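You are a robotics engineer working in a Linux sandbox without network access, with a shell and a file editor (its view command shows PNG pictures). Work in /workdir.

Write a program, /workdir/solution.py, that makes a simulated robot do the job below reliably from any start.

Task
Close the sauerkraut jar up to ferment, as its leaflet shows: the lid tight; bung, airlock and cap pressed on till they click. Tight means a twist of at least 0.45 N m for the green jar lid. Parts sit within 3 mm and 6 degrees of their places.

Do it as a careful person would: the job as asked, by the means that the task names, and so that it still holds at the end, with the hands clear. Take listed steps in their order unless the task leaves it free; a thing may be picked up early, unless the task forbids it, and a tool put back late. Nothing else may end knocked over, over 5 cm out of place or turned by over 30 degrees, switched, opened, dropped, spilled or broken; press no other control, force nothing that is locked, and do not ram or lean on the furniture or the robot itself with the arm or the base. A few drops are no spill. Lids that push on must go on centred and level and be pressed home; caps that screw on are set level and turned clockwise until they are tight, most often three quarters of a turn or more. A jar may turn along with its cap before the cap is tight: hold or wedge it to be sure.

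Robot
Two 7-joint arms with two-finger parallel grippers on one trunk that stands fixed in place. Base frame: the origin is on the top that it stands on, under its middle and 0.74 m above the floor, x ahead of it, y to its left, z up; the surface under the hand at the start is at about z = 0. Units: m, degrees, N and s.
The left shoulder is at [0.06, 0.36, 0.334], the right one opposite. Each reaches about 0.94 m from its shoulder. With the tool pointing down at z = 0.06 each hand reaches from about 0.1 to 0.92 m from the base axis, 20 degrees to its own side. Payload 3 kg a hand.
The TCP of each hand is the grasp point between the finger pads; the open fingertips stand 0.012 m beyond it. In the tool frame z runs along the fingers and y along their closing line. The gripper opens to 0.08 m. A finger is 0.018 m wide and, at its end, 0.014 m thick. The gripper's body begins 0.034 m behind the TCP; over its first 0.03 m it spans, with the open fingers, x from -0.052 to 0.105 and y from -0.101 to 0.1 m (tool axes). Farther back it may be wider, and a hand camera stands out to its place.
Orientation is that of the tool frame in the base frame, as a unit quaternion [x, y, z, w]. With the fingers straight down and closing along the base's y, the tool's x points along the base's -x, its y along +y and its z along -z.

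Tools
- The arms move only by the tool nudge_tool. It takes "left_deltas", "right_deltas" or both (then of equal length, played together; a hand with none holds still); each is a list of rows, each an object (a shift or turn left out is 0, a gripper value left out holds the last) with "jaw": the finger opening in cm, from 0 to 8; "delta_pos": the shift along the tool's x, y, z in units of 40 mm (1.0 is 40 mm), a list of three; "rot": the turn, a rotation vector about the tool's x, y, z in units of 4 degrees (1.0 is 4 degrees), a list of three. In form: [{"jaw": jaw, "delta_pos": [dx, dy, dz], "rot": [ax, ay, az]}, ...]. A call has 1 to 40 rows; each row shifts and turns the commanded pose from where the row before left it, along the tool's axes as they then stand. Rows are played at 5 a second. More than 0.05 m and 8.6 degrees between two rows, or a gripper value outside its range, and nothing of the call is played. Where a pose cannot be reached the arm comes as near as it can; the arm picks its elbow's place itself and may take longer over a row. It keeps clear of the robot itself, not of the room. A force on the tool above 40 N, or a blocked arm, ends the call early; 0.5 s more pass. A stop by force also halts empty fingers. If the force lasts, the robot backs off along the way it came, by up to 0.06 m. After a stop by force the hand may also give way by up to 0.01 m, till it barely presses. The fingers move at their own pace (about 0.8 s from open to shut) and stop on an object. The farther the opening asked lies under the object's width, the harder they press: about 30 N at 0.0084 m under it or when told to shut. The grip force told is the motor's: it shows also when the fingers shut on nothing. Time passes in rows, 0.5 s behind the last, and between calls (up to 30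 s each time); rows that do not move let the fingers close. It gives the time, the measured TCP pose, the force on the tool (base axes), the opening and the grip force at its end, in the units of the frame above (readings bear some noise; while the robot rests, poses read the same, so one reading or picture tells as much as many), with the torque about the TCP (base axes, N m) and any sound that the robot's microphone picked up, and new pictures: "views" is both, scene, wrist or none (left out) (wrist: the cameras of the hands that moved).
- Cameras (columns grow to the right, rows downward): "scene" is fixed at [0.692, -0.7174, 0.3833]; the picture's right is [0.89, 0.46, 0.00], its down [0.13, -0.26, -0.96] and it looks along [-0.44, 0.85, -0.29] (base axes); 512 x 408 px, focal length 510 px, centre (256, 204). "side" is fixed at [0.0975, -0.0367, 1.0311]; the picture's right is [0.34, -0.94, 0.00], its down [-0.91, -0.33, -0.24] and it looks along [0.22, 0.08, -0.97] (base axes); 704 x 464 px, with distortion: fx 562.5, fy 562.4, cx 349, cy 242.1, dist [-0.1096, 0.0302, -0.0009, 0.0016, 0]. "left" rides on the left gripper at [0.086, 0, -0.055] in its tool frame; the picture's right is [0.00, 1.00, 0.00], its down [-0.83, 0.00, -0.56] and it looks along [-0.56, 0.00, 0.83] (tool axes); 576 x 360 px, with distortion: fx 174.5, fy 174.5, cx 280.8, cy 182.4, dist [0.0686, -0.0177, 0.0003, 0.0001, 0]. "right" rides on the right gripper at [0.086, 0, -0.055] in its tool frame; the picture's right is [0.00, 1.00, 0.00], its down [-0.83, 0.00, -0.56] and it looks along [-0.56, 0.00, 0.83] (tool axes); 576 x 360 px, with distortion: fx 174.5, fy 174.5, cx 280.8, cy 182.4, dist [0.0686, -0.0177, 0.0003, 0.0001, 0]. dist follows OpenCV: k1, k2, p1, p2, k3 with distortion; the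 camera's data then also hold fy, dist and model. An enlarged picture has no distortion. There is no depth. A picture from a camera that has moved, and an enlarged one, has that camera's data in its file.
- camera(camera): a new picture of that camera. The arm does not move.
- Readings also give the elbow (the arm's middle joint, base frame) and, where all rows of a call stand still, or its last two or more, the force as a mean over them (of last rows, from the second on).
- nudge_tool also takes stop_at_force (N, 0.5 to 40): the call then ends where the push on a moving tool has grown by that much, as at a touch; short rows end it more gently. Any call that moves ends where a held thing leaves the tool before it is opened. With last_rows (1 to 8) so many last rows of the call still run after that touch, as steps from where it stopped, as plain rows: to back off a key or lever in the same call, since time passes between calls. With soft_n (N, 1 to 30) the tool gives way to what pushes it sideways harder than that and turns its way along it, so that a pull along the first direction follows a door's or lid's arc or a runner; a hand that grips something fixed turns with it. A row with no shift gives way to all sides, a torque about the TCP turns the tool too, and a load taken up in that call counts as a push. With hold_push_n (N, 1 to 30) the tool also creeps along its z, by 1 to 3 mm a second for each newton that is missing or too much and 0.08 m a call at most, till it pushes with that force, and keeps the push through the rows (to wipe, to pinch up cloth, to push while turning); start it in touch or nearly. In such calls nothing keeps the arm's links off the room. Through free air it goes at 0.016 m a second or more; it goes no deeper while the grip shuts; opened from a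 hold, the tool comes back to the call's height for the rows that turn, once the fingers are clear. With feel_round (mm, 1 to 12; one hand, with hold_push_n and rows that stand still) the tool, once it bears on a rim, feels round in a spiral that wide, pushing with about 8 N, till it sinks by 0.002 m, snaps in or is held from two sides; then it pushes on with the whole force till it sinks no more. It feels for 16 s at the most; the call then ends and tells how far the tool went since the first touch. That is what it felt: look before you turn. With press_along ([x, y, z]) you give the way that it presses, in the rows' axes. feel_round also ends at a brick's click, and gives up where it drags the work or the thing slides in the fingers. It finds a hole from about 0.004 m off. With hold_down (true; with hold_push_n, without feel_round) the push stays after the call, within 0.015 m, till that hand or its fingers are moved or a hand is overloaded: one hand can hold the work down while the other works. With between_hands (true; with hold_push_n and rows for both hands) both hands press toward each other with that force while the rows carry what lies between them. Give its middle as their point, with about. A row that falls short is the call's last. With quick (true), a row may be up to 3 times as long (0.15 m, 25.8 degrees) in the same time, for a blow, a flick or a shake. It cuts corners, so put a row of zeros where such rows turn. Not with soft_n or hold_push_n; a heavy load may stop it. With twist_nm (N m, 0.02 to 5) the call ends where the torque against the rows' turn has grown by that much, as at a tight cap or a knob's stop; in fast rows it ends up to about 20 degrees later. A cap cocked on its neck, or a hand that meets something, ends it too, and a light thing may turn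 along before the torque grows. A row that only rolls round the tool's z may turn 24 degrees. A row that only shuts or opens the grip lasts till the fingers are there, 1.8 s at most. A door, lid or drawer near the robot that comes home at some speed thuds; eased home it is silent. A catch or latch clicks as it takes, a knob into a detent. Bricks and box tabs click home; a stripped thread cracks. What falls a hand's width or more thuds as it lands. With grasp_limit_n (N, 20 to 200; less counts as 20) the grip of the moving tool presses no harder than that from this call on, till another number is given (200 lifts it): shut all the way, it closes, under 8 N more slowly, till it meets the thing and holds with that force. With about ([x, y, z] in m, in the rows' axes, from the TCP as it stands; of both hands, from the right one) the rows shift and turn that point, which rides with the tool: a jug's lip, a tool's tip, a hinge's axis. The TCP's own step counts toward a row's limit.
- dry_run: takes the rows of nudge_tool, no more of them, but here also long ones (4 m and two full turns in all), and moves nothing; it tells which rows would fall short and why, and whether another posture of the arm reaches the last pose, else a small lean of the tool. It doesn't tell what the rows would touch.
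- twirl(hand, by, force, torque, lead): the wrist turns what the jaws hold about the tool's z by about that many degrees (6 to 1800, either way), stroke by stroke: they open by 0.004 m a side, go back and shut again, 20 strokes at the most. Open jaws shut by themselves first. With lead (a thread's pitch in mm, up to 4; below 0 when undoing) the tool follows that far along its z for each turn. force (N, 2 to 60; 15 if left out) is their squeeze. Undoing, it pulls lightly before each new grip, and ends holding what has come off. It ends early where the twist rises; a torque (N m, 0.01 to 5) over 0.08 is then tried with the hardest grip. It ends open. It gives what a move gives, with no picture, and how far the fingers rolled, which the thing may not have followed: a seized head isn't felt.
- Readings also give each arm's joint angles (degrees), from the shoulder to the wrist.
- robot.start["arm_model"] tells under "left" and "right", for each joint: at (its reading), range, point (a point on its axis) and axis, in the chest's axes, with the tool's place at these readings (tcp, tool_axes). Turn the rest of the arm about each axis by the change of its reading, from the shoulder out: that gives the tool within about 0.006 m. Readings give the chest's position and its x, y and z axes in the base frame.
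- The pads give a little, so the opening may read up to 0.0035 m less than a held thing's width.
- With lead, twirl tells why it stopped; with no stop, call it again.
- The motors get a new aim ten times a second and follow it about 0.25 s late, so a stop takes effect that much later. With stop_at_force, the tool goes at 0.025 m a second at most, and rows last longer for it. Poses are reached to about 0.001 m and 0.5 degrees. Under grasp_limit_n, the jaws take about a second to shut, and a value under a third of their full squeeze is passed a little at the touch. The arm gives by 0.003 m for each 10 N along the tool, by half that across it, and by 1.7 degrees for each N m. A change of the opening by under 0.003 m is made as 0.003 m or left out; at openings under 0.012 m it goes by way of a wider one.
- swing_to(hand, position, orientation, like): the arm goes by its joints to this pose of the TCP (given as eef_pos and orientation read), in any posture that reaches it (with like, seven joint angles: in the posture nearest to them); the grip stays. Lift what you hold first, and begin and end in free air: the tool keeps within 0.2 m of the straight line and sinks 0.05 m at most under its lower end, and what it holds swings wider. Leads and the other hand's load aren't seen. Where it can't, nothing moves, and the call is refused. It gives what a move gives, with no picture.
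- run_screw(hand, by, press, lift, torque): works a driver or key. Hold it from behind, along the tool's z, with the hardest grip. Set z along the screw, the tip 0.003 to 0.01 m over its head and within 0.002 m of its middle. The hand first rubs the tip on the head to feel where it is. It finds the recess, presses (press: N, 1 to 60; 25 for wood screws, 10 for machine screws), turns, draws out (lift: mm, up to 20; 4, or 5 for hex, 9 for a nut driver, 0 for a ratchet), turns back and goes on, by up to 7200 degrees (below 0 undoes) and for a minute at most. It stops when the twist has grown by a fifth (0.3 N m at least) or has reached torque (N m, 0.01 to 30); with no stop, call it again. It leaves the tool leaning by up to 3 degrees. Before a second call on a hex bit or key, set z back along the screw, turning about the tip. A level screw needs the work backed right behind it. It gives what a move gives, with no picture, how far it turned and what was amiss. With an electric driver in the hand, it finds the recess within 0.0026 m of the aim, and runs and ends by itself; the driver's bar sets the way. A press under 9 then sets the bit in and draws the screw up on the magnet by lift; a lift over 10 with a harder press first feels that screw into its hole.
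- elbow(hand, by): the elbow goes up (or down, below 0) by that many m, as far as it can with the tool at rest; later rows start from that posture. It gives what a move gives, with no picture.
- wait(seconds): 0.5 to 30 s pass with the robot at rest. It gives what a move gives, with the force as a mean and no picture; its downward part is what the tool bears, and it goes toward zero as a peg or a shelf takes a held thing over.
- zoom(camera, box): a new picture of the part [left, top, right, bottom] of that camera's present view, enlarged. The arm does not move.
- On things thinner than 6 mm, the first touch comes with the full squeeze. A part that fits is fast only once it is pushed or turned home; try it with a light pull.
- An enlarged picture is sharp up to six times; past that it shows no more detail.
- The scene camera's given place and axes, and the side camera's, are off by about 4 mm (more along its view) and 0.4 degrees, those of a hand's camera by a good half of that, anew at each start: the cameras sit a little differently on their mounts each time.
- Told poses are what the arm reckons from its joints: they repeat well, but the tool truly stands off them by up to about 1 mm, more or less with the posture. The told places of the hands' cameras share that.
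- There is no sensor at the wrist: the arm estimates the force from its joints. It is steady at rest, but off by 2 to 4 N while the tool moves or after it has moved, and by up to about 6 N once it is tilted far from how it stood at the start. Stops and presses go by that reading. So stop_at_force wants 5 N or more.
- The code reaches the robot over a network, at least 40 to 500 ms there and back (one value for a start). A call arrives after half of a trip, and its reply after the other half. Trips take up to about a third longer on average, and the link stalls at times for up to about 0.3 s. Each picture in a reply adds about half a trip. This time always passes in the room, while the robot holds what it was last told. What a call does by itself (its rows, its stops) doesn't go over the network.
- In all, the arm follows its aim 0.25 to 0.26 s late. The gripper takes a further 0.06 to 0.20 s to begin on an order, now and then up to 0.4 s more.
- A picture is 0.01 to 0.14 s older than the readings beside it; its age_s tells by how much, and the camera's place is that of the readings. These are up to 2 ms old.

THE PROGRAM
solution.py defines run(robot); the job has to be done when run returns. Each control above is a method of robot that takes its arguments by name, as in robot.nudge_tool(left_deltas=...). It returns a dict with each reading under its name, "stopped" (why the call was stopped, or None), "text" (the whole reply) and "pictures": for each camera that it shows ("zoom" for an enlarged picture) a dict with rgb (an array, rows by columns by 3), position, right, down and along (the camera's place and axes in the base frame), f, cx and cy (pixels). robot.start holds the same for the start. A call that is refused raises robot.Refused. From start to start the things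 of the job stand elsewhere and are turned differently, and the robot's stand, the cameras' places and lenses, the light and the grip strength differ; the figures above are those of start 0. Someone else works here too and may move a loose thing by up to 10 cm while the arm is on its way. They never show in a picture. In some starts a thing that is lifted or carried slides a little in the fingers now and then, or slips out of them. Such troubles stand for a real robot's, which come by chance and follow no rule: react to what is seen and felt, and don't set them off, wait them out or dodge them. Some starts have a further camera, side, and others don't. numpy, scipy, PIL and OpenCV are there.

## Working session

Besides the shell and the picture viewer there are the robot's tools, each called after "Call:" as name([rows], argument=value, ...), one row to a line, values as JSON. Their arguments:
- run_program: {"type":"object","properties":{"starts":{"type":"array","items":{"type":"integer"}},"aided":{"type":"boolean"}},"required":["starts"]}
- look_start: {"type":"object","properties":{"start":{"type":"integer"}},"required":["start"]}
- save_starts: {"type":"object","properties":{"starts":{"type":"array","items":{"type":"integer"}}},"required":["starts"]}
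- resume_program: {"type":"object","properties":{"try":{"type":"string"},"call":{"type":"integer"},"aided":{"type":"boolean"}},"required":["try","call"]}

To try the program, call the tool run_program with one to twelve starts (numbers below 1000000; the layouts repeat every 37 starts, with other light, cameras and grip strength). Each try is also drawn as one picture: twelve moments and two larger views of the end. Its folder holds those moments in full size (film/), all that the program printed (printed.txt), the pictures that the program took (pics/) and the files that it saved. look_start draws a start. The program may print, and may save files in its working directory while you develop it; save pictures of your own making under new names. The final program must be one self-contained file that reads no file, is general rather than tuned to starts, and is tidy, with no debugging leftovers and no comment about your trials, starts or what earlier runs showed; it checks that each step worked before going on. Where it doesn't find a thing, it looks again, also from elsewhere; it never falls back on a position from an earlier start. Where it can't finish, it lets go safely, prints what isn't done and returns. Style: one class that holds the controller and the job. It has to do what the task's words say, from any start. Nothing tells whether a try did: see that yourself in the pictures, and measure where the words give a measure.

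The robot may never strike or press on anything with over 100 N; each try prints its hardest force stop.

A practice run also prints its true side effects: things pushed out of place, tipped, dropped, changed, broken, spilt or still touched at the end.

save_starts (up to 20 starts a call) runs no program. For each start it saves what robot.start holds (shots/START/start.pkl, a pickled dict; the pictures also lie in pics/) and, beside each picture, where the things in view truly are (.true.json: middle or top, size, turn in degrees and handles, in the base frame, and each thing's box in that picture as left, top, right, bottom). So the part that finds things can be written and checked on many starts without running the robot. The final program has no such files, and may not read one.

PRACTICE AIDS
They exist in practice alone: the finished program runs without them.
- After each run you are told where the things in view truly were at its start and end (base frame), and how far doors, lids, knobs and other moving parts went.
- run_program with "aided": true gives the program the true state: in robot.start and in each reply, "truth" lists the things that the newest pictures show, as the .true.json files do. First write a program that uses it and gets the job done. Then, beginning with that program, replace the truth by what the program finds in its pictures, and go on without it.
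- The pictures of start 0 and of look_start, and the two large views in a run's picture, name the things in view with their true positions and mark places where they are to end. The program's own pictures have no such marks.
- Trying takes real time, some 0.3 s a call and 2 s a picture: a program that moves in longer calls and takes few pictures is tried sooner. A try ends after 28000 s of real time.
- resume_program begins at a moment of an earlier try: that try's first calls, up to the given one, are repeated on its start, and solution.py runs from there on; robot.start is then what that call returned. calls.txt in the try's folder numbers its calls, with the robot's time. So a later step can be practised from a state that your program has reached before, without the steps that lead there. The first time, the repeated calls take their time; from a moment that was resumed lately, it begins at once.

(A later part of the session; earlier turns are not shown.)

Call:
run_program(starts=[7,1,10,12,14,15,16,17,18,19,20,22], aided=true)

```text
start 7: the program ran to its end; ended at 763 s after 604 calls; force stops 0; side effects: none; picture: runs/071_start7/film.png
truly, at the start (base frame, m): sauerkraut jar middle [0.341, 0.004, 0.059], turned 24.0 degrees; cabbage guard middle [0.26, 0.408, 0.023], turned -10.0 degrees; stoneware weight middle [0.256, 0.263, 0.024], turned 89.0 degrees; jar seal middle [0.433, 0.356, 0.012], turned 123.0 degrees; airlock bell middle [0.397, -0.148, 0.027], turned -90.0 degrees; green jar lid middle [0.363, 0.181, 0.028], turned -98.0 degrees; rubber bung middle [0.332, -0.125, 0.022], turned 76.0 degrees; airlock body middle [0.494, -0.169, 0.018], turned 3.0 degrees; airlock cap middle [0.3, -0.274, 0.014], turned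 -119.0 degrees; fermenting jar leaflet middle [0.618, -0.071, 0.133], turned -96.0 degrees; airlock board middle [0.355, -0.19, 0.017], turned -90.0 degrees; jar parts board middle [0.312, 0.248, 0.005], turned -98.0 degrees
truly, at the end (base frame, m): sauerkraut jar middle [0.34, 0.0, 0.059], turned 20.0 degrees; cabbage guard middle [0.339, 0.0, 0.097], turned -35.0 degrees; stoneware weight middle [0.339, 0.0, 0.098], turned 80.0 degrees; jar seal middle [0.34, 0.0, 0.117], turned 30.0 degrees; airlock bell middle [0.397, -0.148, 0.027], turned -90.0 degrees; green jar lid middle [0.34, 0.0, 0.124], turned 96.0 degrees; rubber bung middle [0.332, -0.125, 0.022], turned 76.0 degrees; airlock body middle [0.494, -0.169, 0.018], turned 3.0 degrees; airlock cap middle [0.3, -0.274, 0.014], turned -119.0 degrees; airlock board middle [0.355, -0.19, 0.017], turned -90.0 degrees; fermenting jar leaflet middle [0.618, -0.071, 0.133], turned -96.0 degrees; jar parts board middle [0.312, 0.248, 0.005], turned -98.0 degrees
['the weight has slipped out of the fingers', 'the seal has slipped out of the fingers']

start 1: the program ran to its end; ended at 658 s after 609 calls; force stops 1, the hardest at 40 N; side effects: none; picture: runs/071_start1/film.png
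truly, at the start (base frame, m): sauerkraut jar middle [0.284, 0.055, 0.059], turned 57.0 degrees; cabbage guard middle [0.196, 0.396, 0.027], turned 123.0 degrees; stoneware weight middle [0.227, 0.227, 0.024], turned -106.0 degrees; jar seal middle [0.318, 0.462, 0.011], turned -14.0 degrees; airlock bell middle [0.264, -0.099, 0.027], turned -46.0 degrees; green jar lid middle [0.369, 0.242, 0.028], turned -88.0 degrees; rubber bung middle [0.394, -0.231, 0.013], turned 81.0 degrees; airlock body middle [0.361, -0.117, 0.027], turned -62.0 degrees; airlock cap middle [0.221, -0.205, 0.013], turned 57.0 degrees; fermenting jar leaflet middle [0.566, 0.097, 0.133], turned -93.0 degrees; airlock board middle [0.305, -0.14, 0.017], turned -90.0 degrees
truly, at the end (base frame, m): sauerkraut jar middle [0.285, 0.06, 0.059], turned 110.0 degrees; cabbage guard middle [0.287, 0.06, 0.097], turned 121.0 degrees; stoneware weight middle [0.288, 0.06, 0.098], turned -84.0 degrees; jar seal middle [0.285, 0.06, 0.117], turned 2.0 degrees; airlock bell middle [0.264, -0.099, 0.027], turned -46.0 degrees; green jar lid middle [0.285, 0.06, 0.124], turned 166.0 degrees; rubber bung middle [0.394, -0.231, 0.013], turned 81.0 degrees; airlock body middle [0.361, -0.117, 0.027], turned -62.0 degrees; airlock cap middle [0.221, -0.205, 0.013], turned 57.0 degrees; airlock board middle [0.305, -0.14, 0.017], turned -90.0 degrees; fermenting jar leaflet middle [0.566, 0.097, 0.133], turned -93.0 degrees; jar parts board middle [0.307, 0.3, 0.005], turned -88.0 degrees
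[]

start 10: the program ran to its end; ended at 695 s after 618 calls; force stops 1, the hardest at 40 N; side effects: none; picture: runs/071_start10/film.png
truly, at the start (base frame, m): sauerkraut jar middle [0.302, -0.108, 0.059], turned 122.0 degrees; cabbage guard middle [0.274, 0.188, 0.027], turned -91.0 degrees; stoneware weight middle [0.296, 0.304, 0.015], turned 160.0 degrees; jar seal middle [0.462, 0.195, 0.015], turned 179.0 degrees; airlock bell middle [0.43, -0.249, 0.027], turned -164.0 degrees; green jar lid middle [0.335, 0.061, 0.028], turned -117.0 degrees; rubber bung middle [0.348, -0.221, 0.022], turned -123.0 degrees; airlock body middle [0.373, -0.368, 0.026], turned -130.0 degrees; airlock cap middle [0.297, -0.313, 0.016], turned 88.0 degrees; airlock board middle [0.355, -0.29, 0.017], turned -90.0 degrees; fermenting jar leaflet middle [0.59, -0.167, 0.133], turned -93.0 degrees
truly, at the end (base frame, m): sauerkraut jar middle [0.308, -0.111, 0.059], turned 145.0 degrees; cabbage guard middle [0.309, -0.111, 0.097], turned 123.0 degrees; stoneware weight middle [0.31, -0.111, 0.098], turned -169.0 degrees; jar seal middle [0.308, -0.112, 0.117], turned 146.0 degrees; airlock bell middle [0.43, -0.249, 0.027], turned -164.0 degrees; green jar lid middle [0.308, -0.111, 0.124], turned 96.0 degrees; rubber bung middle [0.348, -0.221, 0.022], turned -123.0 degrees; airlock body middle [0.373, -0.368, 0.026], turned -130.0 degrees; airlock cap middle [0.297, -0.313, 0.016], turned 88.0 degrees; airlock board middle [0.355, -0.29, 0.017], turned -90.0 degrees; jar parts board middle [0.337, 0.125, 0.005], turned -91.0 degrees; fermenting jar leaflet middle [0.59, -0.167, 0.133], turned -93.0 degrees
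[]

start 12: the program ran to its end; ended at 658 s after 618 calls; force stops 2, the hardest at 41 N; side effects: none; picture: runs/071_start12/film.png
truly, at the start (base frame, m): sauerkraut jar middle [0.339, 0.093, 0.059], turned -172.0 degrees; cabbage guard middle [0.258, 0.445, 0.027], turned -177.0 degrees; stoneware weight middle [0.223, 0.28, 0.02], turned 54.0 degrees; jar seal middle [0.467, 0.471, 0.012], turned -43.0 degrees; airlock bell middle [0.421, -0.194, 0.018], turned 72.0 degrees; green jar lid middle [0.417, 0.321, 0.028], turned -180.0 degrees; rubber bung middle [0.33, -0.011, 0.022], turned 26.0 degrees; airlock body middle [0.399, -0.091, 0.027], turned -77.0 degrees; airlock cap middle [0.271, -0.02, 0.012], turned -178.0 degrees; fermenting jar leaflet middle [0.627, 0.033, 0.133], turned -92.0 degrees; airlock board middle [0.355, -0.09, 0.017], turned -90.0 degrees; jar parts board middle [0.366, 0.325, 0.005], turned -91.0 degrees
truly, at the end (base frame, m): sauerkraut jar middle [0.336, 0.092, 0.059], turned -86.0 degrees; cabbage guard middle [0.337, 0.096, 0.097], turned -161.0 degrees; stoneware weight middle [0.336, 0.096, 0.098], turned 138.0 degrees; jar seal middle [0.337, 0.092, 0.117], turned 19.0 degrees; airlock bell middle [0.421, -0.194, 0.018], turned 72.0 degrees; green jar lid middle [0.336, 0.092, 0.124], turned 53.0 degrees; rubber bung middle [0.33, -0.011, 0.022], turned 26.0 degrees; airlock body middle [0.399, -0.091, 0.027], turned -77.0 degrees; airlock cap middle [0.271, -0.02, 0.012], turned -178.0 degrees; airlock board middle [0.355, -0.09, 0.017], turned -90.0 degrees; jar parts board middle [0.366, 0.325, 0.005], turned -91.0 degrees; fermenting jar leaflet middle [0.627, 0.033, 0.133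], turned -92.0 degrees
[]

start 14: the program ran to its end; ended at 670 s after 583 calls; force stops 0; side effects: none; picture: runs/071_start14/film.png
truly, at the start (base frame, m): sauerkraut jar middle [0.332, 0.091, 0.059], turned 108.0 degrees; cabbage guard middle [0.232, 0.474, 0.024], turned 176.0 degrees; stoneware weight middle [0.263, 0.308, 0.024], turned 93.0 degrees; jar seal middle [0.456, 0.42, 0.012], turned -29.0 degrees; airlock bell middle [0.227, 0.004, 0.018], turned -52.0 degrees; green jar lid middle [0.373, 0.262, 0.028], turned -93.0 degrees; rubber bung middle [0.268, -0.063, 0.022], turned 6.0 degrees; airlock body middle [0.42, -0.281, 0.018], turned 101.0 degrees; airlock cap middle [0.345, -0.055, 0.016], turned 70.0 degrees; fermenting jar leaflet middle [0.58, 0.117, 0.133], turned -88.0 degrees; jar parts board middle [0.316, 0.325, 0.005], turned -93.0 degrees; airlock board middle [0.305, -0.09, 0.017], turned -90.0 degrees
truly, at the end (base frame, m): sauerkraut jar middle [0.333, 0.092, 0.059], turned 105.0 degrees; cabbage guard middle [0.336, 0.092, 0.097], turned -116.0 degrees; stoneware weight middle [0.336, 0.092, 0.098], turned 62.0 degrees; jar seal middle [0.333, 0.092, 0.117], turned -120.0 degrees; airlock bell middle [0.227, 0.004, 0.018], turned -52.0 degrees; green jar lid middle [0.333, 0.092, 0.124], turned 85.0 degrees; rubber bung middle [0.268, -0.063, 0.022], turned 6.0 degrees; airlock body middle [0.42, -0.281, 0.018], turned 101.0 degrees; airlock cap middle [0.345, -0.055, 0.016], turned 70.0 degrees; airlock board middle [0.305, -0.09, 0.017], turned -90.0 degrees; fermenting jar leaflet middle [0.58, 0.117, 0.133], turned -88.0 degrees; jar parts board middle [0.316, 0.325, 0.005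], turned -93.0 degrees
['the fingers did not close on the lid']

start 15: the program ran to its end; ended at 826 s after 629 calls; force stops 2, the hardest at 46 N; side effects: none; picture: runs/071_start15/film.png
truly, at the start (base frame, m): sauerkraut jar middle [0.347, 0.014, 0.059], turned 92.0 degrees; cabbage guard middle [0.255, 0.278, 0.027], turned 151.0 degrees; stoneware weight middle [0.305, 0.163, 0.024], turned -90.0 degrees; jar seal middle [0.46, 0.302, 0.015], turned 85.0 degrees; airlock bell middle [0.306, -0.098, 0.018], turned -109.0 degrees; green jar lid middle [0.43, 0.165, 0.028], turned -90.0 degrees; rubber bung middle [0.375, -0.195, 0.022], turned 24.0 degrees; airlock body middle [0.427, -0.078, 0.018], turned -151.0 degrees; airlock cap middle [0.291, -0.218, 0.016], turned -12.0 degrees; fermenting jar leaflet middle [0.625, 0.052, 0.133], turned -90.0 degrees; airlock board middle [0.363, -0.213, 0.017], turned -77.0 degrees; jar parts board middle [0.37, 0.225, 0.005], turned -90.0 degrees
truly, at the end (base frame, m): sauerkraut jar middle [0.347, 0.021, 0.059], turned 111.0 degrees; cabbage guard middle [0.35, 0.019, 0.097], turned -164.0 degrees; stoneware weight middle [0.349, 0.02, 0.098], turned -39.0 degrees; jar seal middle [0.348, 0.021, 0.117], turned 30.0 degrees; airlock bell middle [0.306, -0.098, 0.018], turned -109.0 degrees; green jar lid middle [0.347, 0.021, 0.124], turned 133.0 degrees; rubber bung middle [0.375, -0.195, 0.022], turned 24.0 degrees; airlock body middle [0.427, -0.078, 0.018], turned -151.0 degrees; airlock cap middle [0.291, -0.218, 0.016], turned -12.0 degrees; jar parts board middle [0.37, 0.225, 0.005], turned -90.0 degrees; fermenting jar leaflet middle [0.625, 0.052, 0.133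], turned -90.0 degrees; airlock board middle [0.363, -0.213, 0.017], turned -77.0 degrees
[]

start 16: the program ran to its end; ended at 893 s after 633 calls; force stops 1, the hardest at 44 N; side effects: none; picture: runs/071_start16/film.png
truly, at the start (base frame, m): sauerkraut jar middle [0.321, 0.018, 0.059], turned 174.0 degrees; cabbage guard middle [0.214, 0.278, 0.027], turned -13.0 degrees; stoneware weight middle [0.22, 0.167, 0.024], turned -132.0 degrees; jar seal middle [0.422, 0.354, 0.013], turned 77.0 degrees; airlock bell middle [0.397, -0.157, 0.018], turned -135.0 degrees; green jar lid middle [0.379, 0.193, 0.028], turned 49.0 degrees; rubber bung middle [0.321, -0.185, 0.022], turned 60.0 degrees; airlock body middle [0.357, -0.373, 0.018], turned 94.0 degrees; airlock cap middle [0.297, -0.116, 0.014], turned -32.0 degrees; fermenting jar leaflet middle [0.583, 0.021, 0.133], turned -91.0 degrees; airlock board middle [0.294, -0.202, 0.017], turned -83.0 degrees; jar parts board middle [0.326, 0.233, 0.005], turned -84.0 degrees
truly, at the end (base frame, m): sauerkraut jar middle [0.325, 0.022, 0.059], turned 164.0 degrees; cabbage guard middle [0.331, 0.024, 0.097], turned 11.0 degrees; stoneware weight middle [0.331, 0.025, 0.098], turned -159.0 degrees; jar seal middle [0.325, 0.021, 0.117], turned -3.0 degrees; airlock bell middle [0.397, -0.157, 0.018], turned -135.0 degrees; green jar lid middle [0.325, 0.022, 0.124], turned -134.0 degrees; rubber bung middle [0.321, -0.185, 0.022], turned 60.0 degrees; airlock body middle [0.357, -0.373, 0.018], turned 94.0 degrees; airlock cap middle [0.297, -0.116, 0.014], turned -32.0 degrees; fermenting jar leaflet middle [0.583, 0.021, 0.133], turned -91.0 degrees; jar parts board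 middle [0.326, 0.233, 0.005], turned -84.0 degrees; airlock board middle [0.294, -0.202, 0.017], turned -83.0 degrees
['the seal is not where it was']

start 17: the program ran to its end; ended at 840 s after 598 calls; force stops 0; side effects: none; picture: runs/071_start17/film.png
truly, at the start (base frame, m): sauerkraut jar middle [0.326, 0.082, 0.059], turned 95.0 degrees; cabbage guard middle [0.236, 0.407, 0.025], turned 42.0 degrees; stoneware weight middle [0.278, 0.29, 0.024], turned -28.0 degrees; jar seal middle [0.424, 0.457, 0.015], turned 117.0 degrees; airlock bell middle [0.286, -0.019, 0.027], turned -48.0 degrees; green jar lid middle [0.426, 0.289, 0.028], turned -93.0 degrees; rubber bung middle [0.262, -0.083, 0.013], turned -98.0 degrees; airlock body middle [0.354, -0.055, 0.027], turned 40.0 degrees; airlock cap middle [0.323, -0.161, 0.016], turned 12.0 degrees; fermenting jar leaflet middle [0.628, 0.211, 0.133], turned -90.0 degrees; jar parts board middle [0.369, 0.352, 0.005], turned -93.0 degrees; airlock board middle [0.355, -0.09, 0.017], turned -90.0 degrees
truly, at the end (base frame, m): sauerkraut jar middle [0.393, 0.064, 0.059], turned 154.0 degrees; cabbage guard middle [0.393, 0.063, 0.097], turned 17.0 degrees; stoneware weight middle [0.394, 0.063, 0.098], turned 75.0 degrees; jar seal middle [0.393, 0.064, 0.117], turned 139.0 degrees; airlock bell middle [0.286, -0.019, 0.027], turned -48.0 degrees; green jar lid middle [0.393, 0.064, 0.123], turned 128.0 degrees; rubber bung middle [0.262, -0.083, 0.013], turned -98.0 degrees; airlock body middle [0.354, -0.055, 0.027], turned 40.0 degrees; airlock cap middle [0.323, -0.161, 0.016], turned 12.0 degrees; airlock board middle [0.355, -0.09, 0.017], turned -90.0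 degrees; fermenting jar leaflet middle [0.628, 0.211, 0.133], turned -90.0 degrees; jar parts board middle [0.369, 0.352, 0.005], turned -93.0 degrees
['the jar is not where it was']

start 18: the program ran to its end; ended at 809 s after 732 calls; force stops 0; side effects: none; picture: runs/071_start18/film.png
truly, at the start (base frame, m): sauerkraut jar middle [0.239, 0.053, 0.059], turned 84.0 degrees; cabbage guard middle [0.192, 0.386, 0.027], turned 38.0 degrees; stoneware weight middle [0.214, 0.223, 0.024], turned 132.0 degrees; jar seal middle [0.308, 0.41, 0.015], turned -62.0 degrees; airlock bell middle [0.265, -0.079, 0.027], turned -41.0 degrees; green jar lid middle [0.36, 0.257, 0.028], turned -74.0 degrees; rubber bung middle [0.227, -0.134, 0.022], turned 173.0 degrees; airlock body middle [0.36, -0.133, 0.027], turned 45.0 degrees; airlock cap middle [0.257, -0.183, 0.016], turned -80.0 degrees; fermenting jar leaflet middle [0.572, 0.03, 0.133], turned -93.0 degrees; jar parts board middle [0.285, 0.298, 0.005], turned -74.0 degrees; airlock board middle [0.292, -0.135, 0.017], turned -80.0 degrees
truly, at the end (base frame, m): sauerkraut jar middle [0.225, 0.072, 0.059], turned -159.0 degrees; cabbage guard middle [0.223, 0.069, 0.097], turned 137.0 degrees; stoneware weight middle [0.222, 0.069, 0.098], turned -83.0 degrees; jar seal middle [0.224, 0.072, 0.117], turned 84.0 degrees; airlock bell middle [0.265, -0.079, 0.027], turned -41.0 degrees; green jar lid middle [0.225, 0.072, 0.123], turned -147.0 degrees; rubber bung middle [0.227, -0.134, 0.022], turned 173.0 degrees; airlock body middle [0.36, -0.133, 0.027], turned 45.0 degrees; airlock cap middle [0.257, -0.183, 0.016], turned -80.0 degrees; airlock board middle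 [0.292, -0.135, 0.017], turned -80.0 degrees; jar parts board middle [0.285, 0.298, 0.005], turned -74.0 degrees; fermenting jar leaflet middle [0.572, 0.03, 0.133], turned -93.0 degrees
[]

start 19: the program ran to its end; ended at 716 s after 600 calls; force stops 1, the hardest at 47 N; side effects: none; picture: runs/071_start19/film.png
truly, at the start (base frame, m): sauerkraut jar middle [0.262, 0.002, 0.059], turned -32.0 degrees; cabbage guard middle [0.2, 0.288, 0.027], turned 78.0 degrees; stoneware weight middle [0.185, 0.165, 0.024], turned 115.0 degrees; jar seal middle [0.36, 0.335, 0.015], turned -65.0 degrees; airlock bell middle [0.275, -0.084, 0.01], turned -5.0 degrees; green jar lid middle [0.359, 0.169, 0.028], turned -91.0 degrees; rubber bung middle [0.383, -0.144, 0.022], turned 61.0 degrees; airlock body middle [0.377, -0.339, 0.018], turned -161.0 degrees; airlock cap middle [0.256, -0.197, 0.016], turned -55.0 degrees; fermenting jar leaflet middle [0.558, 0.045, 0.133], turned -87.0 degrees; airlock board middle [0.305, -0.188, 0.017], turned -91.0 degrees
truly, at the end (base frame, m): sauerkraut jar middle [0.26, 0.007, 0.059], turned 11.0 degrees; cabbage guard middle [0.262, 0.008, 0.097], turned 156.0 degrees; stoneware weight middle [0.262, 0.009, 0.098], turned 143.0 degrees; jar seal middle [0.261, 0.006, 0.117], turned -123.0 degrees; airlock bell middle [0.275, -0.084, 0.01], turned -5.0 degrees; green jar lid middle [0.26, 0.007, 0.124], turned 145.0 degrees; rubber bung middle [0.383, -0.144, 0.022], turned 61.0 degrees; airlock body middle [0.377, -0.339, 0.018], turned -161.0 degrees; airlock cap middle [0.256, -0.197, 0.016], turned -55.0 degrees; airlock board middle [0.305, -0.188, 0.017], turned -91.0 degrees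; jar parts board middle [0.299, 0.229, 0.005], turned -91.0 degrees; fermenting jar leaflet middle [0.558, 0.045, 0.133], turned -87.0 degrees
['the fingers did not close on the lid']

start 20: the program ran to its end; ended at 644 s after 622 calls; force stops 3, the hardest at 51 N; side effects: none; picture: runs/071_start20/film.png
truly, at the start (base frame, m): sauerkraut jar middle [0.352, 0.057, 0.059], turned -119.0 degrees; cabbage guard middle [0.296, 0.432, 0.024], turned -88.0 degrees; stoneware weight middle [0.319, 0.229, 0.024], turned -118.0 degrees; jar seal middle [0.475, 0.365, 0.015], turned 92.0 degrees; airlock bell middle [0.257, -0.098, 0.01], turned -90.0 degrees; green jar lid middle [0.43, 0.236, 0.028], turned -87.0 degrees; rubber bung middle [0.432, -0.187, 0.022], turned 149.0 degrees; airlock body middle [0.364, -0.234, 0.024], turned -164.0 degrees; airlock cap middle [0.44, -0.065, 0.012], turned 98.0 degrees; fermenting jar leaflet middle [0.641, 0.028, 0.133], turned -90.0 degrees; jar parts board middle [0.367, 0.293, 0.005], turned -87.0 degrees; airlock board middle [0.355, -0.14, 0.017], turned -90.0 degrees
truly, at the end (base frame, m): sauerkraut jar middle [0.353, 0.059, 0.059], turned -106.0 degrees; cabbage guard middle [0.356, 0.06, 0.097], turned -3.0 degrees; stoneware weight middle [0.357, 0.06, 0.098], turned 76.0 degrees; jar seal middle [0.353, 0.059, 0.117], turned 40.0 degrees; airlock bell middle [0.257, -0.098, 0.01], turned -90.0 degrees; green jar lid middle [0.353, 0.059, 0.124], turned 108.0 degrees; rubber bung middle [0.432, -0.187, 0.022], turned 149.0 degrees; airlock body middle [0.364, -0.234, 0.024], turned -164.0 degrees; airlock cap middle [0.44, -0.065, 0.012], turned 98.0 degrees;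 airlock board middle [0.355, -0.14, 0.017], turned -90.0 degrees; jar parts board middle [0.367, 0.293, 0.005], turned -87.0 degrees; fermenting jar leaflet middle [0.641, 0.028, 0.133], turned -90.0 degrees
[]

start 22: the program ran to its end; ended at 879 s after 646 calls; force stops 0; side effects: none; picture: runs/071_start22/film.png
truly, at the start (base frame, m): sauerkraut jar middle [0.396, -0.013, 0.059], turned -119.0 degrees; cabbage guard middle [0.238, 0.363, 0.025], turned -164.0 degrees; stoneware weight middle [0.262, 0.208, 0.024], turned 29.0 degrees; jar seal middle [0.466, 0.338, 0.013], turned -35.0 degrees; airlock bell middle [0.324, -0.284, 0.01], turned -4.0 degrees; green jar lid middle [0.4, 0.158, 0.028], turned -99.0 degrees; rubber bung middle [0.352, -0.124, 0.022], turned 177.0 degrees; airlock body middle [0.432, -0.21, 0.026], turned -141.0 degrees; airlock cap middle [0.301, -0.202, 0.016], turned 121.0 degrees; fermenting jar leaflet middle [0.609, 0.023, 0.133], turned -90.0 degrees; airlock board middle [0.354, -0.185, 0.017], turned -89.0 degrees; jar parts board middle [0.35, 0.226, 0.005], turned -99.0 degrees
truly, at the end (base frame, m): sauerkraut jar middle [0.403, -0.008, 0.059], turned -55.0 degrees; cabbage guard middle [0.406, -0.007, 0.097], turned 148.0 degrees; stoneware weight middle [0.407, -0.007, 0.098], turned 39.0 degrees; jar seal middle [0.404, -0.007, 0.117], turned -52.0 degrees; airlock bell middle [0.324, -0.284, 0.01], turned -4.0 degrees; green jar lid middle [0.403, -0.008, 0.124], turned 144.0 degrees; rubber bung middle [0.352, -0.124, 0.022], turned 177.0 degrees; airlock body middle [0.432, -0.21, 0.026], turned -141.0 degrees; airlock cap middle [0.301, -0.202, 0.016], turned 121.0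 degrees; fermenting jar leaflet middle [0.609, 0.023, 0.133], turned -90.0 degrees; airlock board middle [0.354, -0.185, 0.017], turned -89.0 degrees; jar parts board middle [0.35, 0.226, 0.005], turned -99.0 degrees
['the fingers did not close on the seal']
```

```bash
cd /workdir; for v in 0 1 2 3; do echo "== var $v"; grep -H "@ var $v" runs/071_*/log.txt | sed 's/runs\/071_start//; s/\/log.txt:[^@]*@ var . / /' | awk '{printf "%s%s", $0, (NR%2?"  ||  ":"\n")}' | sed 's/ \[\]//g; s/ \+/ /g; s/\.\]/]/g' | cut -c1-220; done
```

```text
== var 0
1 ga 78 op 46.2 gf 37 tl 5 True n 7 end 4 slip 0.6 g [0. 0] || 1 ga 86 op 47.3 gf 37 tl 21 True n 11 end 5 slip 0.7 g [0. 0]
1 ga 97 op 46.8 gf 37 tl 2 True n 10 end 6 slip 0.9 g [-1. -1] || 1 ga 64 op 47.3 gf 37 tl -2 True n 11 end 6 slip 2.0 g [ 2. -1]
10 ga 102 op 46.2 gf 27 tl 24 True n 6 end 4 slip 0.9 g [-1. 1] || 10 ga 116 op 47.4 gf 27 tl 23 True n 18 end 6 slip 2.1 g [1. 1]
10 ga 107 op 46.2 gf 27 tl -2 True n 7 end 5 slip 0.6 g [0. 1] || 10 ga 51 op 46.6 gf 27 tl 16 True n 12 end 6 slip 0.7 g [3. 0]
12 ga 75 op 46.0 gf 40 tl 27 True n 13 end 4 slip 0.8 g [ 2. -1] || 12 ga 53 op 46.9 gf 40 tl 15 True n 9 end 4 slip 1.3 g [3. 1]
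12 ga 25 op 47.1 gf 40 tl 21 True n 15 end 5 slip 1.5 g [4. 2] || 12 ga 143 op 46.9 gf 40 tl 6 True n 12 end 5 slip 1.3 g [1. 5]
14 ga 95 op 47.2 gf 34 tl 25 True n 8 end 3 slip 1.7 g [ 0. -1] || 14 ga 118 op 47.3 gf 34 tl 27 True n 10 end 4 slip 2.2 g [1. 0]
14 ga 116 op 47.2 gf 34 tl 17 True n 13 end 4 slip 2.4 g [1. 0] || 14 ga 110 op 46.6 gf 34 tl 25 True n 10 end 4 slip 0.5 g [3. 0]
15 ga 106 op 45.9 gf 38 tl -6 True n 3 end 5 slip 0.2 g [ 1. -3] || 15 ga 68 op 46.9 gf 38 tl 21 True n 8 end 5 slip 1.4 g [ 0. -2]
15 ga 68 op 46.6 gf 38 tl 19 True n 9 end 5 slip 1.6 g [ 0. -2] || 15 ga 56 op 47.3 gf 38 tl 9 False n 15 end 5 slip 1.1 g [ 3. -1]
16 ga 137 op 46.1 gf 32 tl 13 True n 6 end 4 slip 0.8 g [-1. 0] || 16 ga 145 op 47.2 gf 32 tl 13 True n 9 end 3 slip 1.7 g [0. 0]
16 ga 129 op 46.8 gf 32 tl 25 True n 8 end 4 slip 1.5 g [-1. -1] || 16 ga 177 op 47.2 gf 32 tl 20 False n 15 end 4 slip 1.9 g [5. 2]
17 ga 99 op 46.7 gf 32 tl 18 True n 8 end 5 slip 1.4 g [0. 0] || 17 ga 61 op 47.4 gf 32 tl 19 True n 10 end 5 slip 2.0 g [-1. 0]
17 ga 106 op 46.1 gf 32 tl -2 True n 6 end 5 slip 0.3 g [ 0. -1] || 17 ga 67 op 47.0 gf 32 tl 11 True n 9 end 5 slip 1.3 g [-1. 0]
18 ga 45 op 45.9 gf 39 tl 25 True n 8 end 4 slip 0.3 g [0. 0] || 18 ga 42 op 46.2 gf 39 tl 8 True n 8 end 5 slip 0.8 g [1. 0]
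18 ga 34 op 47.4 gf 39 tl -5 True n 9 end 5 slip 0.6 g [3. 1] || 18 ga 171 op 44.8 gf 39 tl -4 False n 13 end 5 slip 3.8 g [ 1. -1]
19 ga 95 op 47.3 gf 35 tl -4 True n 4 end 6 slip 0.5 g [1. 0] || 19 ga 51 op 46.8 gf 35 tl 23 True n 13 end 5 slip 2.1 g [2. 0]
19 ga 69 op 46.8 gf 34 tl 17 True n 6 end 5 slip 0.4 g [2. 1] || 19 ga 48 op 46.3 gf 34 tl 16 True n 10 end 6 slip 0.7 g [2. 1]
20 ga 109 op 46.4 gf 43 tl 13 True n 10 end 5 slip 1.0 g [2. 0] || 20 ga 130 op 46.4 gf 42 tl -2 True n 5 end 5 slip 0.2 g [2. 0]
20 ga 128 op 46.6 gf 43 tl -6 True n 6 end 6 slip 0.7 g [3. 0] || 20 ga 110 op 46.4 gf 43 tl 18 True n 10 end 6 slip 1.1 g [3. 1]
22 ga 103 op 46.2 gf 28 tl 13 True n 9 end 4 slip 2.1 g [ 0. -1] || 22 ga 135 op 45.9 gf 28 tl 2 True n 8 end 5 slip 0.2 g [ 0. -1]
22 ga 106 op 45.9 gf 28 tl 17 True n 11 end 5 slip 0.8 g [2. 0] || 22 ga 76 op 45.9 gf 28 tl 18 True n 8 end 5 slip 0.3 g [ 3. -1]
7 ga 96 op 47.1 gf 36 tl 25 True n 7 end 5 slip 0.2 g [0. 1] || 7 ga 96 op 46.9 gf 36 tl 17 True n 4 end 4 slip 0.2 g [0. 1]
7 ga 114 op 46.9 gf 36 tl 15 True n 14 end 5 slip 1.4 g [0. 1] || 7 ga 105 op 46.0 gf 36 tl 19 True n 7 end 5 slip 0.2 g [0. 1]
== var 1
1 ga 79 op 46.6 gf 36 tl 21 True n 13 end 6 slip 0.2 g [0. 0] || 1 ga 80 op 46.6 gf 36 tl 17 True n 8 end 6 slip 0.2 g [1. 0]
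1 ga 62 op 47.5 gf 37 tl -4 True n 5 end 6 slip 0.1 g [ 2. -1] || 1 ga 49 op 46.6 gf 37 tl 15 True n 10 end 6 slip 0.2 g [3. 0]
10 ga 93 op 47.4 gf 27 tl 27 True n 12 end 6 slip 0.4 g [-1. 1] || 10 ga 101 op 46.6 gf 27 tl -6 True n 6 end 6 slip 0.4 g [0. 1]
10 ga 73 op 46.2 gf 27 tl 13 True n 8 end 6 slip 0.3 g [2. 0] || 10 ga 73 op 46.2 gf 27 tl 17 True n 8 end 6 slip 0.2 g [1. 0]
12 ga 59 op 47.4 gf 40 tl 26 True n 16 end 6 slip 0.1 g [ 2. -1] || 12 ga 64 op 47.4 gf 39 tl -4 True n 10 end 6 slip 0.1 g [ 2. -1] [('MAIN', 40)]
12 ga 9 op 46.9 gf 40 tl 14 True n 6 end 5 slip 0.2 g [3. 2] || 12 ga 36 op 47.1 gf 40 tl 3 True n 6 end 6 slip 0.1 g [4. 3] [('MAIN', 41)]
14 ga 105 op 46.1 gf 34 tl 24 True n 5 end 5 slip 0.1 g [ 1. -1] || 14 ga 98 op 47.0 gf 34 tl 24 True n 7 end 6 slip 0.3 g [0. 0]
14 ga 119 op 47.5 gf 34 tl 20 True n 6 end 5 slip 0.1 g [ 1. -1] || 14 ga 103 op 46.4 gf 34 tl 21 True n 6 end 5 slip 0.0 g [ 3. -1]
15 ga 66 op 47.3 gf 38 tl -5 True n 10 end 6 slip 0.1 g [ 1. -2] || 15 ga 88 op 47.3 gf 38 tl 5 True n 10 end 6 slip 0.6 g [ 1. -3]
15 ga 100 op 46.6 gf 38 tl -2 True n 8 end 6 slip 0.2 g [ 2. -1] || 15 ga 39 op 46.9 gf 38 tl 21 True n 7 end 5 slip 0.3 g [ 2. -2]
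16 ga 137 op 46.1 gf 32 tl 25 True n 6 end 5 slip 0.1 g [-1. 0] || 16 ga 133 op 46.1 gf 32 tl 29 True n 4 end 4 slip 0.2 g [0. 0]
16 ga 164 op 46.1 gf 32 tl 15 True n 9 end 6 slip 0.1 g [0. 0] [('MAIN', 44)] || 16 ga 173 op 47.2 gf 32 tl 18 True n 10 end 6 slip 0.3 g [2. 2]
17 ga 89 op 47.4 gf 32 tl 26 True n 5 end 5 slip 0.0 g [0. 0] || 17 ga 99 op 47.0 gf 32 tl -4 True n 5 end 6 slip 0.1 g [-1. 0]
17 ga 97 op 47.4 gf 32 tl 20 True n 7 end 6 slip 0.2 g [-1. 0] || 17 ga 59 op 47.4 gf 33 tl 20 True n 9 end 5 slip 0.1 g [0. 0]
18 ga 73 op 46.2 gf 39 tl 20 True n 12 end 6 slip 0.3 g [0. 0] || 18 ga 32 op 47.4 gf 39 tl -5 True n 8 end 5 slip -0.1 g [1. 0]
18 ga 22 op 47.0 gf 39 tl -5 True n 7 end 5 slip 0.0 g [2. 3] || 18 ga 176 op 0.0 gf 26 tl -4 False n 40 end 4 slip 0.1 g [1. 0]
19 ga 71 op 46.5 gf 35 tl -6 True n 2 end 5 slip 0.0 g [2. 0] || 19 ga 57 op 47.3 gf 35 tl 19 True n 7 end 6 slip 0.2 g [2. 0]
19 ga 55 op 47.3 gf 35 tl -5 True n 6 end 6 slip 0.1 g [1. 1] [('MAIN', 47)] || 19 ga 69 op 46.8 gf 35 tl 19 True n 6 end 6 slip 0.1 g [1. 1]
20 ga 110 op 46.6 gf 43 tl 25 True n 8 end 7 slip 0.4 g [1. 0] || 20 ga 115 op 47.3 gf 43 tl 17 True n 8 end 6 slip 0.5 g [1. 0]
20 ga 114 op 47.1 gf 43 tl 6 True n 11 end 6 slip 0.2 g [2. 0] || 20 ga 140 op 46.6 gf 43 tl -4 True n 5 end 6 slip 0.2 g [3. 1]
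22 ga 100 op 47.0 gf 28 tl 18 True n 6 end 5 slip 0.2 g [ 0. -1] || 22 ga 98 op 47.0 gf 28 tl 0 True n 12 end 6 slip 0.2 g [ 0. -1]
22 ga 101 op 46.6 gf 28 tl -5 True n 10 end 5 slip 0.1 g [ 2. -1] || 22 ga 69 op 47.0 gf 28 tl -4 True n 5 end 5 slip -0.1 g [3. 0]
7 ga 85 op 47.3 gf 36 tl 22 True n 6 end 6 slip 0.2 g [0. 1] || 7 ga 87 op 47.4 gf 35 tl 22 True n 5 end 6 slip 0.1 g [0. 1]
7 ga 109 op 46.5 gf 36 tl 18 True n 7 end 5 slip 0.1 g [0. 1] || 7 ga 106 op 46.0 gf 36 tl 26 True n 8 end 6 slip 0.1 g [0. 0]
== var 2
1 ga 80 op 66.6 gf 1 tl 20 True n 8 end 6 slip 0.2 g [ 0. -1] || 1 ga 90 op 65.5 gf 0 tl 13 True n 10 end 6 slip 0.1 g [ 0. -1]
1 ga 46 op 66.4 gf 0 tl 14 True n 6 end 6 slip 0.1 g [ 3. -1] || 1 ga 31 op 66.4 gf 0 tl 23 True n 9 end 6 slip 0.1 g [2. 0]
10 ga 93 op 65.5 gf 0 tl 23 True n 8 end 6 slip 0.0 g [-1. 1] || 10 ga 103 op 65.9 gf 0 tl 16 True n 9 end 6 slip 0.1 g [1. 1]
10 ga 80 op 66.2 gf 0 tl 21 True n 9 end 6 slip 0.4 g [3. 0] || 10 ga 81 op 66.2 gf 0 tl 19 True n 10 end 6 slip 0.1 g [1. 0]
12 ga 64 op 66.2 gf 0 tl 25 True n 6 end 6 slip 0.0 g [ 2. -1] || 12 ga 54 op 66.2 gf 0 tl -5 True n 4 end 6 slip 0.0 g [3. 0]
12 ga 1 op 65.8 gf 0 tl 23 True n 8 end 5 slip -0.1 g [3. 2] || 12 ga 172 op 66.0 gf 0 tl -3 True n 6 end 5 slip 0.0 g [2. 4]
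14 ga 131 op 66.2 gf 0 tl 25 True n 6 end 5 slip 0.1 g [ 0. -1] || 14 ga 101 op 66.0 gf 0 tl 25 True n 6 end 5 slip 0.1 g [ 1. -1]
14 ga 106 op 66.0 gf 0 tl 15 True n 9 end 5 slip 0.1 g [1. 0] || 14 ga 104 op 66.5 gf 0 tl 20 True n 6 end 6 slip 0.1 g [ 1. -1]
15 ga 67 op 66.0 gf 0 tl 26 True n 8 end 5 slip 0.1 g [ 0. -3] || 15 ga 71 op 66.3 gf 0 tl 24 True n 7 end 6 slip 0.1 g [ 1. -2]
15 ga 58 op 66.3 gf 0 tl 17 True n 14 end 6 slip 0.3 g [ 0. -2] || 15 ga 76 op 65.6 gf 0 tl 20 True n 11 end 6 slip 0.1 g [ 1. -2]
16 ga 154 op 66.2 gf 0 tl 24 True n 8 end 5 slip 0.1 g [0. 0] || 16 ga 133 op 66.2 gf 0 tl 20 True n 10 end 6 slip 0.1 g [0. 0]
16 ga 158 op 66.2 gf 0 tl -6 True n 6 end 5 slip 0.0 g [-1. 0] || 16 ga 163 op 66.2 gf 0 tl 16 True n 8 end 5 slip 0.3 g [2. 2]
17 ga 97 op 65.3 gf 0 tl 24 True n 12 end 5 slip -0.1 g [0. 0] || 17 ga 105 op 65.9 gf 0 tl -1 True n 6 end 6 slip 0.1 g [-1. 0]
17 ga 93 op 66.2 gf 0 tl 20 True n 7 end 6 slip 0.1 g [-1. 0] || 17 ga 55 op 66.6 gf 0 tl 26 True n 7 end 5 slip 0.1 g [0. 0]
18 ga 95 op 66.2 gf 0 tl 13 False n 16 end 5 slip 0.1 g [1. 0] || 18 ga 42 op 66.2 gf 0 tl 17 True n 9 end 6 slip -0.2 g [1. 0]
18 ga 161 op 65.5 gf 0 tl -4 True n 16 end 5 slip 0.2 g [1. 3] || 18 ga 141 op 65.9 gf 0 tl -4 False n 27 end 4 slip 1.1 g [ 1. -1]
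19 ga 83 op 65.8 gf 0 tl 24 True n 9 end 7 slip 0.0 g [0. 0] || 19 ga 51 op 66.6 gf 0 tl 27 True n 8 end 6 slip 0.1 g [2. 0]
19 ga 86 op 66.3 gf 0 tl 13 True n 7 end 6 slip 0.1 g [2. 0] || 19 ga 92 op 66.3 gf 0 tl -6 True n 4 end 7 slip 0.0 g [1. 1]
20 ga 102 op 66.2 gf 0 tl 23 True n 8 end 7 slip 0.1 g [1. 0] || 20 ga 117 op 66.0 gf 0 tl 27 True n 9 end 6 slip 0.2 g [ 1. -1]
20 ga 114 op 66.0 gf 0 tl 20 True n 7 end 6 slip 0.1 g [2. 0] || 20 ga 90 op 65.6 gf 0 tl 15 True n 8 end 6 slip 0.1 g [3. 1]
22 ga 114 op 65.9 gf 0 tl 21 True n 13 end 5 slip 0.3 g [ 0. -1] || 22 ga 103 op 66.2 gf 0 tl 18 True n 19 end 5 slip 0.0 g [ 0. -1]
22 ga 92 op 65.5 gf 0 tl -5 True n 9 end 5 slip -0.1 g [2. 0] || 22 ga 47 op 65.9 gf 0 tl 10 True n 7 end 5 slip 0.1 g [3. 1]
7 ga 104 op 66.1 gf 0 tl 17 True n 7 end 6 slip 0.1 g [0. 1] || 7 ga 79 op 66.1 gf 0 tl 24 True n 9 end 6 slip 0.3 g [0. 1]
7 ga 86 op 66.5 gf 0 tl 17 True n 10 end 5 slip 0.1 g [0. 1] || 7 ga 94 op 66.1 gf 0 tl 16 True n 6 end 6 slip 0.1 g [0. 0]
== var 3
1 ga 71 op 46.8 gf 18 tl 25 True n 9 end 5 slip 1.1 g [1. 0] || 1 ga 85 op 47.5 gf 17 tl 19 False n 15 end 6 slip 3.0 g [0. 0]
1 ga 87 op 47.5 gf 18 tl 14 True n 16 end 6 slip 4.2 g [-1. -1] || 1 ga 58 op 47.7 gf 18 tl 20 True n 17 end 6 slip 4.7 g [ 3. -1]
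10 ga 82 op 47.4 gf 16 tl 26 True n 12 end 6 slip 4.2 g [-1. 0] || 10 ga 93 op 47.7 gf 16 tl 27 True n 13 end 6 slip 3.7 g [-1. 1]
10 ga 104 op 46.2 gf 17 tl 24 True n 8 end 6 slip 1.5 g [1. 1] || 10 ga 58 op 47.7 gf 16 tl 15 True n 14 end 6 slip 4.1 g [3. 0]
12 ga 79 op 46.7 gf 19 tl 17 True n 9 end 5 slip 1.1 g [ 1. -1] || 12 ga 24 op 47.4 gf 19 tl 16 True n 15 end 6 slip 4.5 g [2. 0]
12 ga 20 op 46.9 gf 19 tl 29 True n 10 end 5 slip 1.4 g [3. 2] || 12 ga 143 op 47.1 gf 19 tl 23 True n 12 end 5 slip 2.5 g [2. 4]
14 ga 106 op 46.2 gf 20 tl 23 True n 4 end 3 slip 0.9 g [ 0. -1] || 14 ga 136 op 46.1 gf 20 tl 23 True n 4 end 3 slip 0.7 g [2. 0]
14 ga 134 op 46.3 gf 19 tl 26 True n 6 end 4 slip 1.4 g [1. 0] || 14 ga 103 op 46.4 gf 20 tl 22 True n 4 end 3 slip 1.3 g [3. 0]
15 ga 72 op 46.6 gf 18 tl 26 False n 14 end 5 slip 2.3 g [ 1. -3] [('MAIN', 46)] || 15 ga 66 op 47.3 gf 18 tl 24 False n 16 end 4 slip 2.3 g [ 1. -2]
15 ga 93 op 47.6 gf 18 tl 21 False n 8 end 5 slip 3.6 g [ 1. -2] [('twist_tight', 40)] || 15 ga 60 op 47.6 gf 18 tl 16 True n 18 end 5 slip 1.8 g [ 1. -2]
16 ga 146 op 47.5 gf 18 tl 17 True n 16 end 4 slip 2.5 g [0. 0] || 16 ga 136 op 46.1 gf 19 tl 24 True n 9 end 4 slip 2.5 g [0. 0]
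16 ga 148 op 47.5 gf 19 tl 18 True n 17 end 5 slip 5.2 g [-1. -1] || 16 ga 155 op 47.5 gf 19 tl 17 False n 15 end 3 slip 2.5 g [3. 2]
17 ga 114 op 47.4 gf 19 tl 17 True n 13 end 5 slip 4.0 g [0. 0] || 17 ga 93 op 47.4 gf 18 tl 24 True n 12 end 5 slip 4.2 g [-1. 0]
17 ga 76 op 46.1 gf 19 tl 16 False n 15 end 5 slip 2.1 g [0. 0] || 17 ga 71 op 46.7 gf 19 tl 14 True n 7 end 5 slip 1.4 g [0. 0]
18 ga 64 op 47.4 gf 18 tl -4 True n 16 end 6 slip 3.6 g [1. 0] || 18 ga 49 op 46.2 gf 18 tl 15 True n 17 end 5 slip 3.3 g [1. 0]
18 ga 163 op 46.2 gf 18 tl 15 True n 11 end 5 slip 1.4 g [2. 2] || 18 ga 157 op 0.0 gf 6 tl -4 False n 40 end 4 slip -0.1 g [-1. -1]
19 ga 103 op 46.3 gf 21 tl 18 True n 9 end 6 slip 2.3 g [1. 0] || 19 ga 51 op 46.8 gf 22 tl 18 True n 14 end 6 slip 4.6 g [2. 0]
19 ga 53 op 47.3 gf 21 tl 18 True n 16 end 5 slip 5.1 g [2. 1] || 19 ga 57 op 47.6 gf 21 tl 15 True n 10 end 5 slip 1.9 g [1. 1]
20 ga 120 op 47.5 gf 17 tl 27 True n 22 end 6 slip 3.2 g [ 1. -1] || 20 ga 126 op 47.3 gf 17 tl 19 False n 16 end 5 slip 2.1 g [1. 0]
20 ga 109 op 46.9 gf 17 tl 15 True n 12 end 6 slip 2.1 g [2. 0] [('MAIN', 51)] || 20 ga 119 op 47.5 gf 16 tl 15 False n 13 end 5 slip 4.3 g [3. 1] [('twist_tight', 44)]
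22 ga 124 op 47.4 gf 17 tl 26 True n 17 end 6 slip 4.4 g [ 0. -1] || 22 ga 120 op 47.7 gf 16 tl 25 True n 16 end 5 slip 3.5 g [ 0. -1]
22 ga 87 op 47.7 gf 17 tl 27 True n 15 end 5 slip 3.8 g [ 1. -1] || 22 ga 51 op 47.0 gf 18 tl 23 True n 14 end 5 slip 3.2 g [3. 0]
7 ga 120 op 47.5 gf 17 tl 16 True n 12 end 4 slip 1.8 g [0. 1] || 7 ga 120 op 47.5 gf 18 tl 21 True n 13 end 6 slip 3.3 g [0. 1]
7 ga 104 op 46.2 gf 18 tl 21 True n 8 end 5 slip 3.6 g [0. 1] || 7 ga 112 op 47.1 gf 17 tl 19 False n 14 end 4 slip 1.5 g [0. 0]
```

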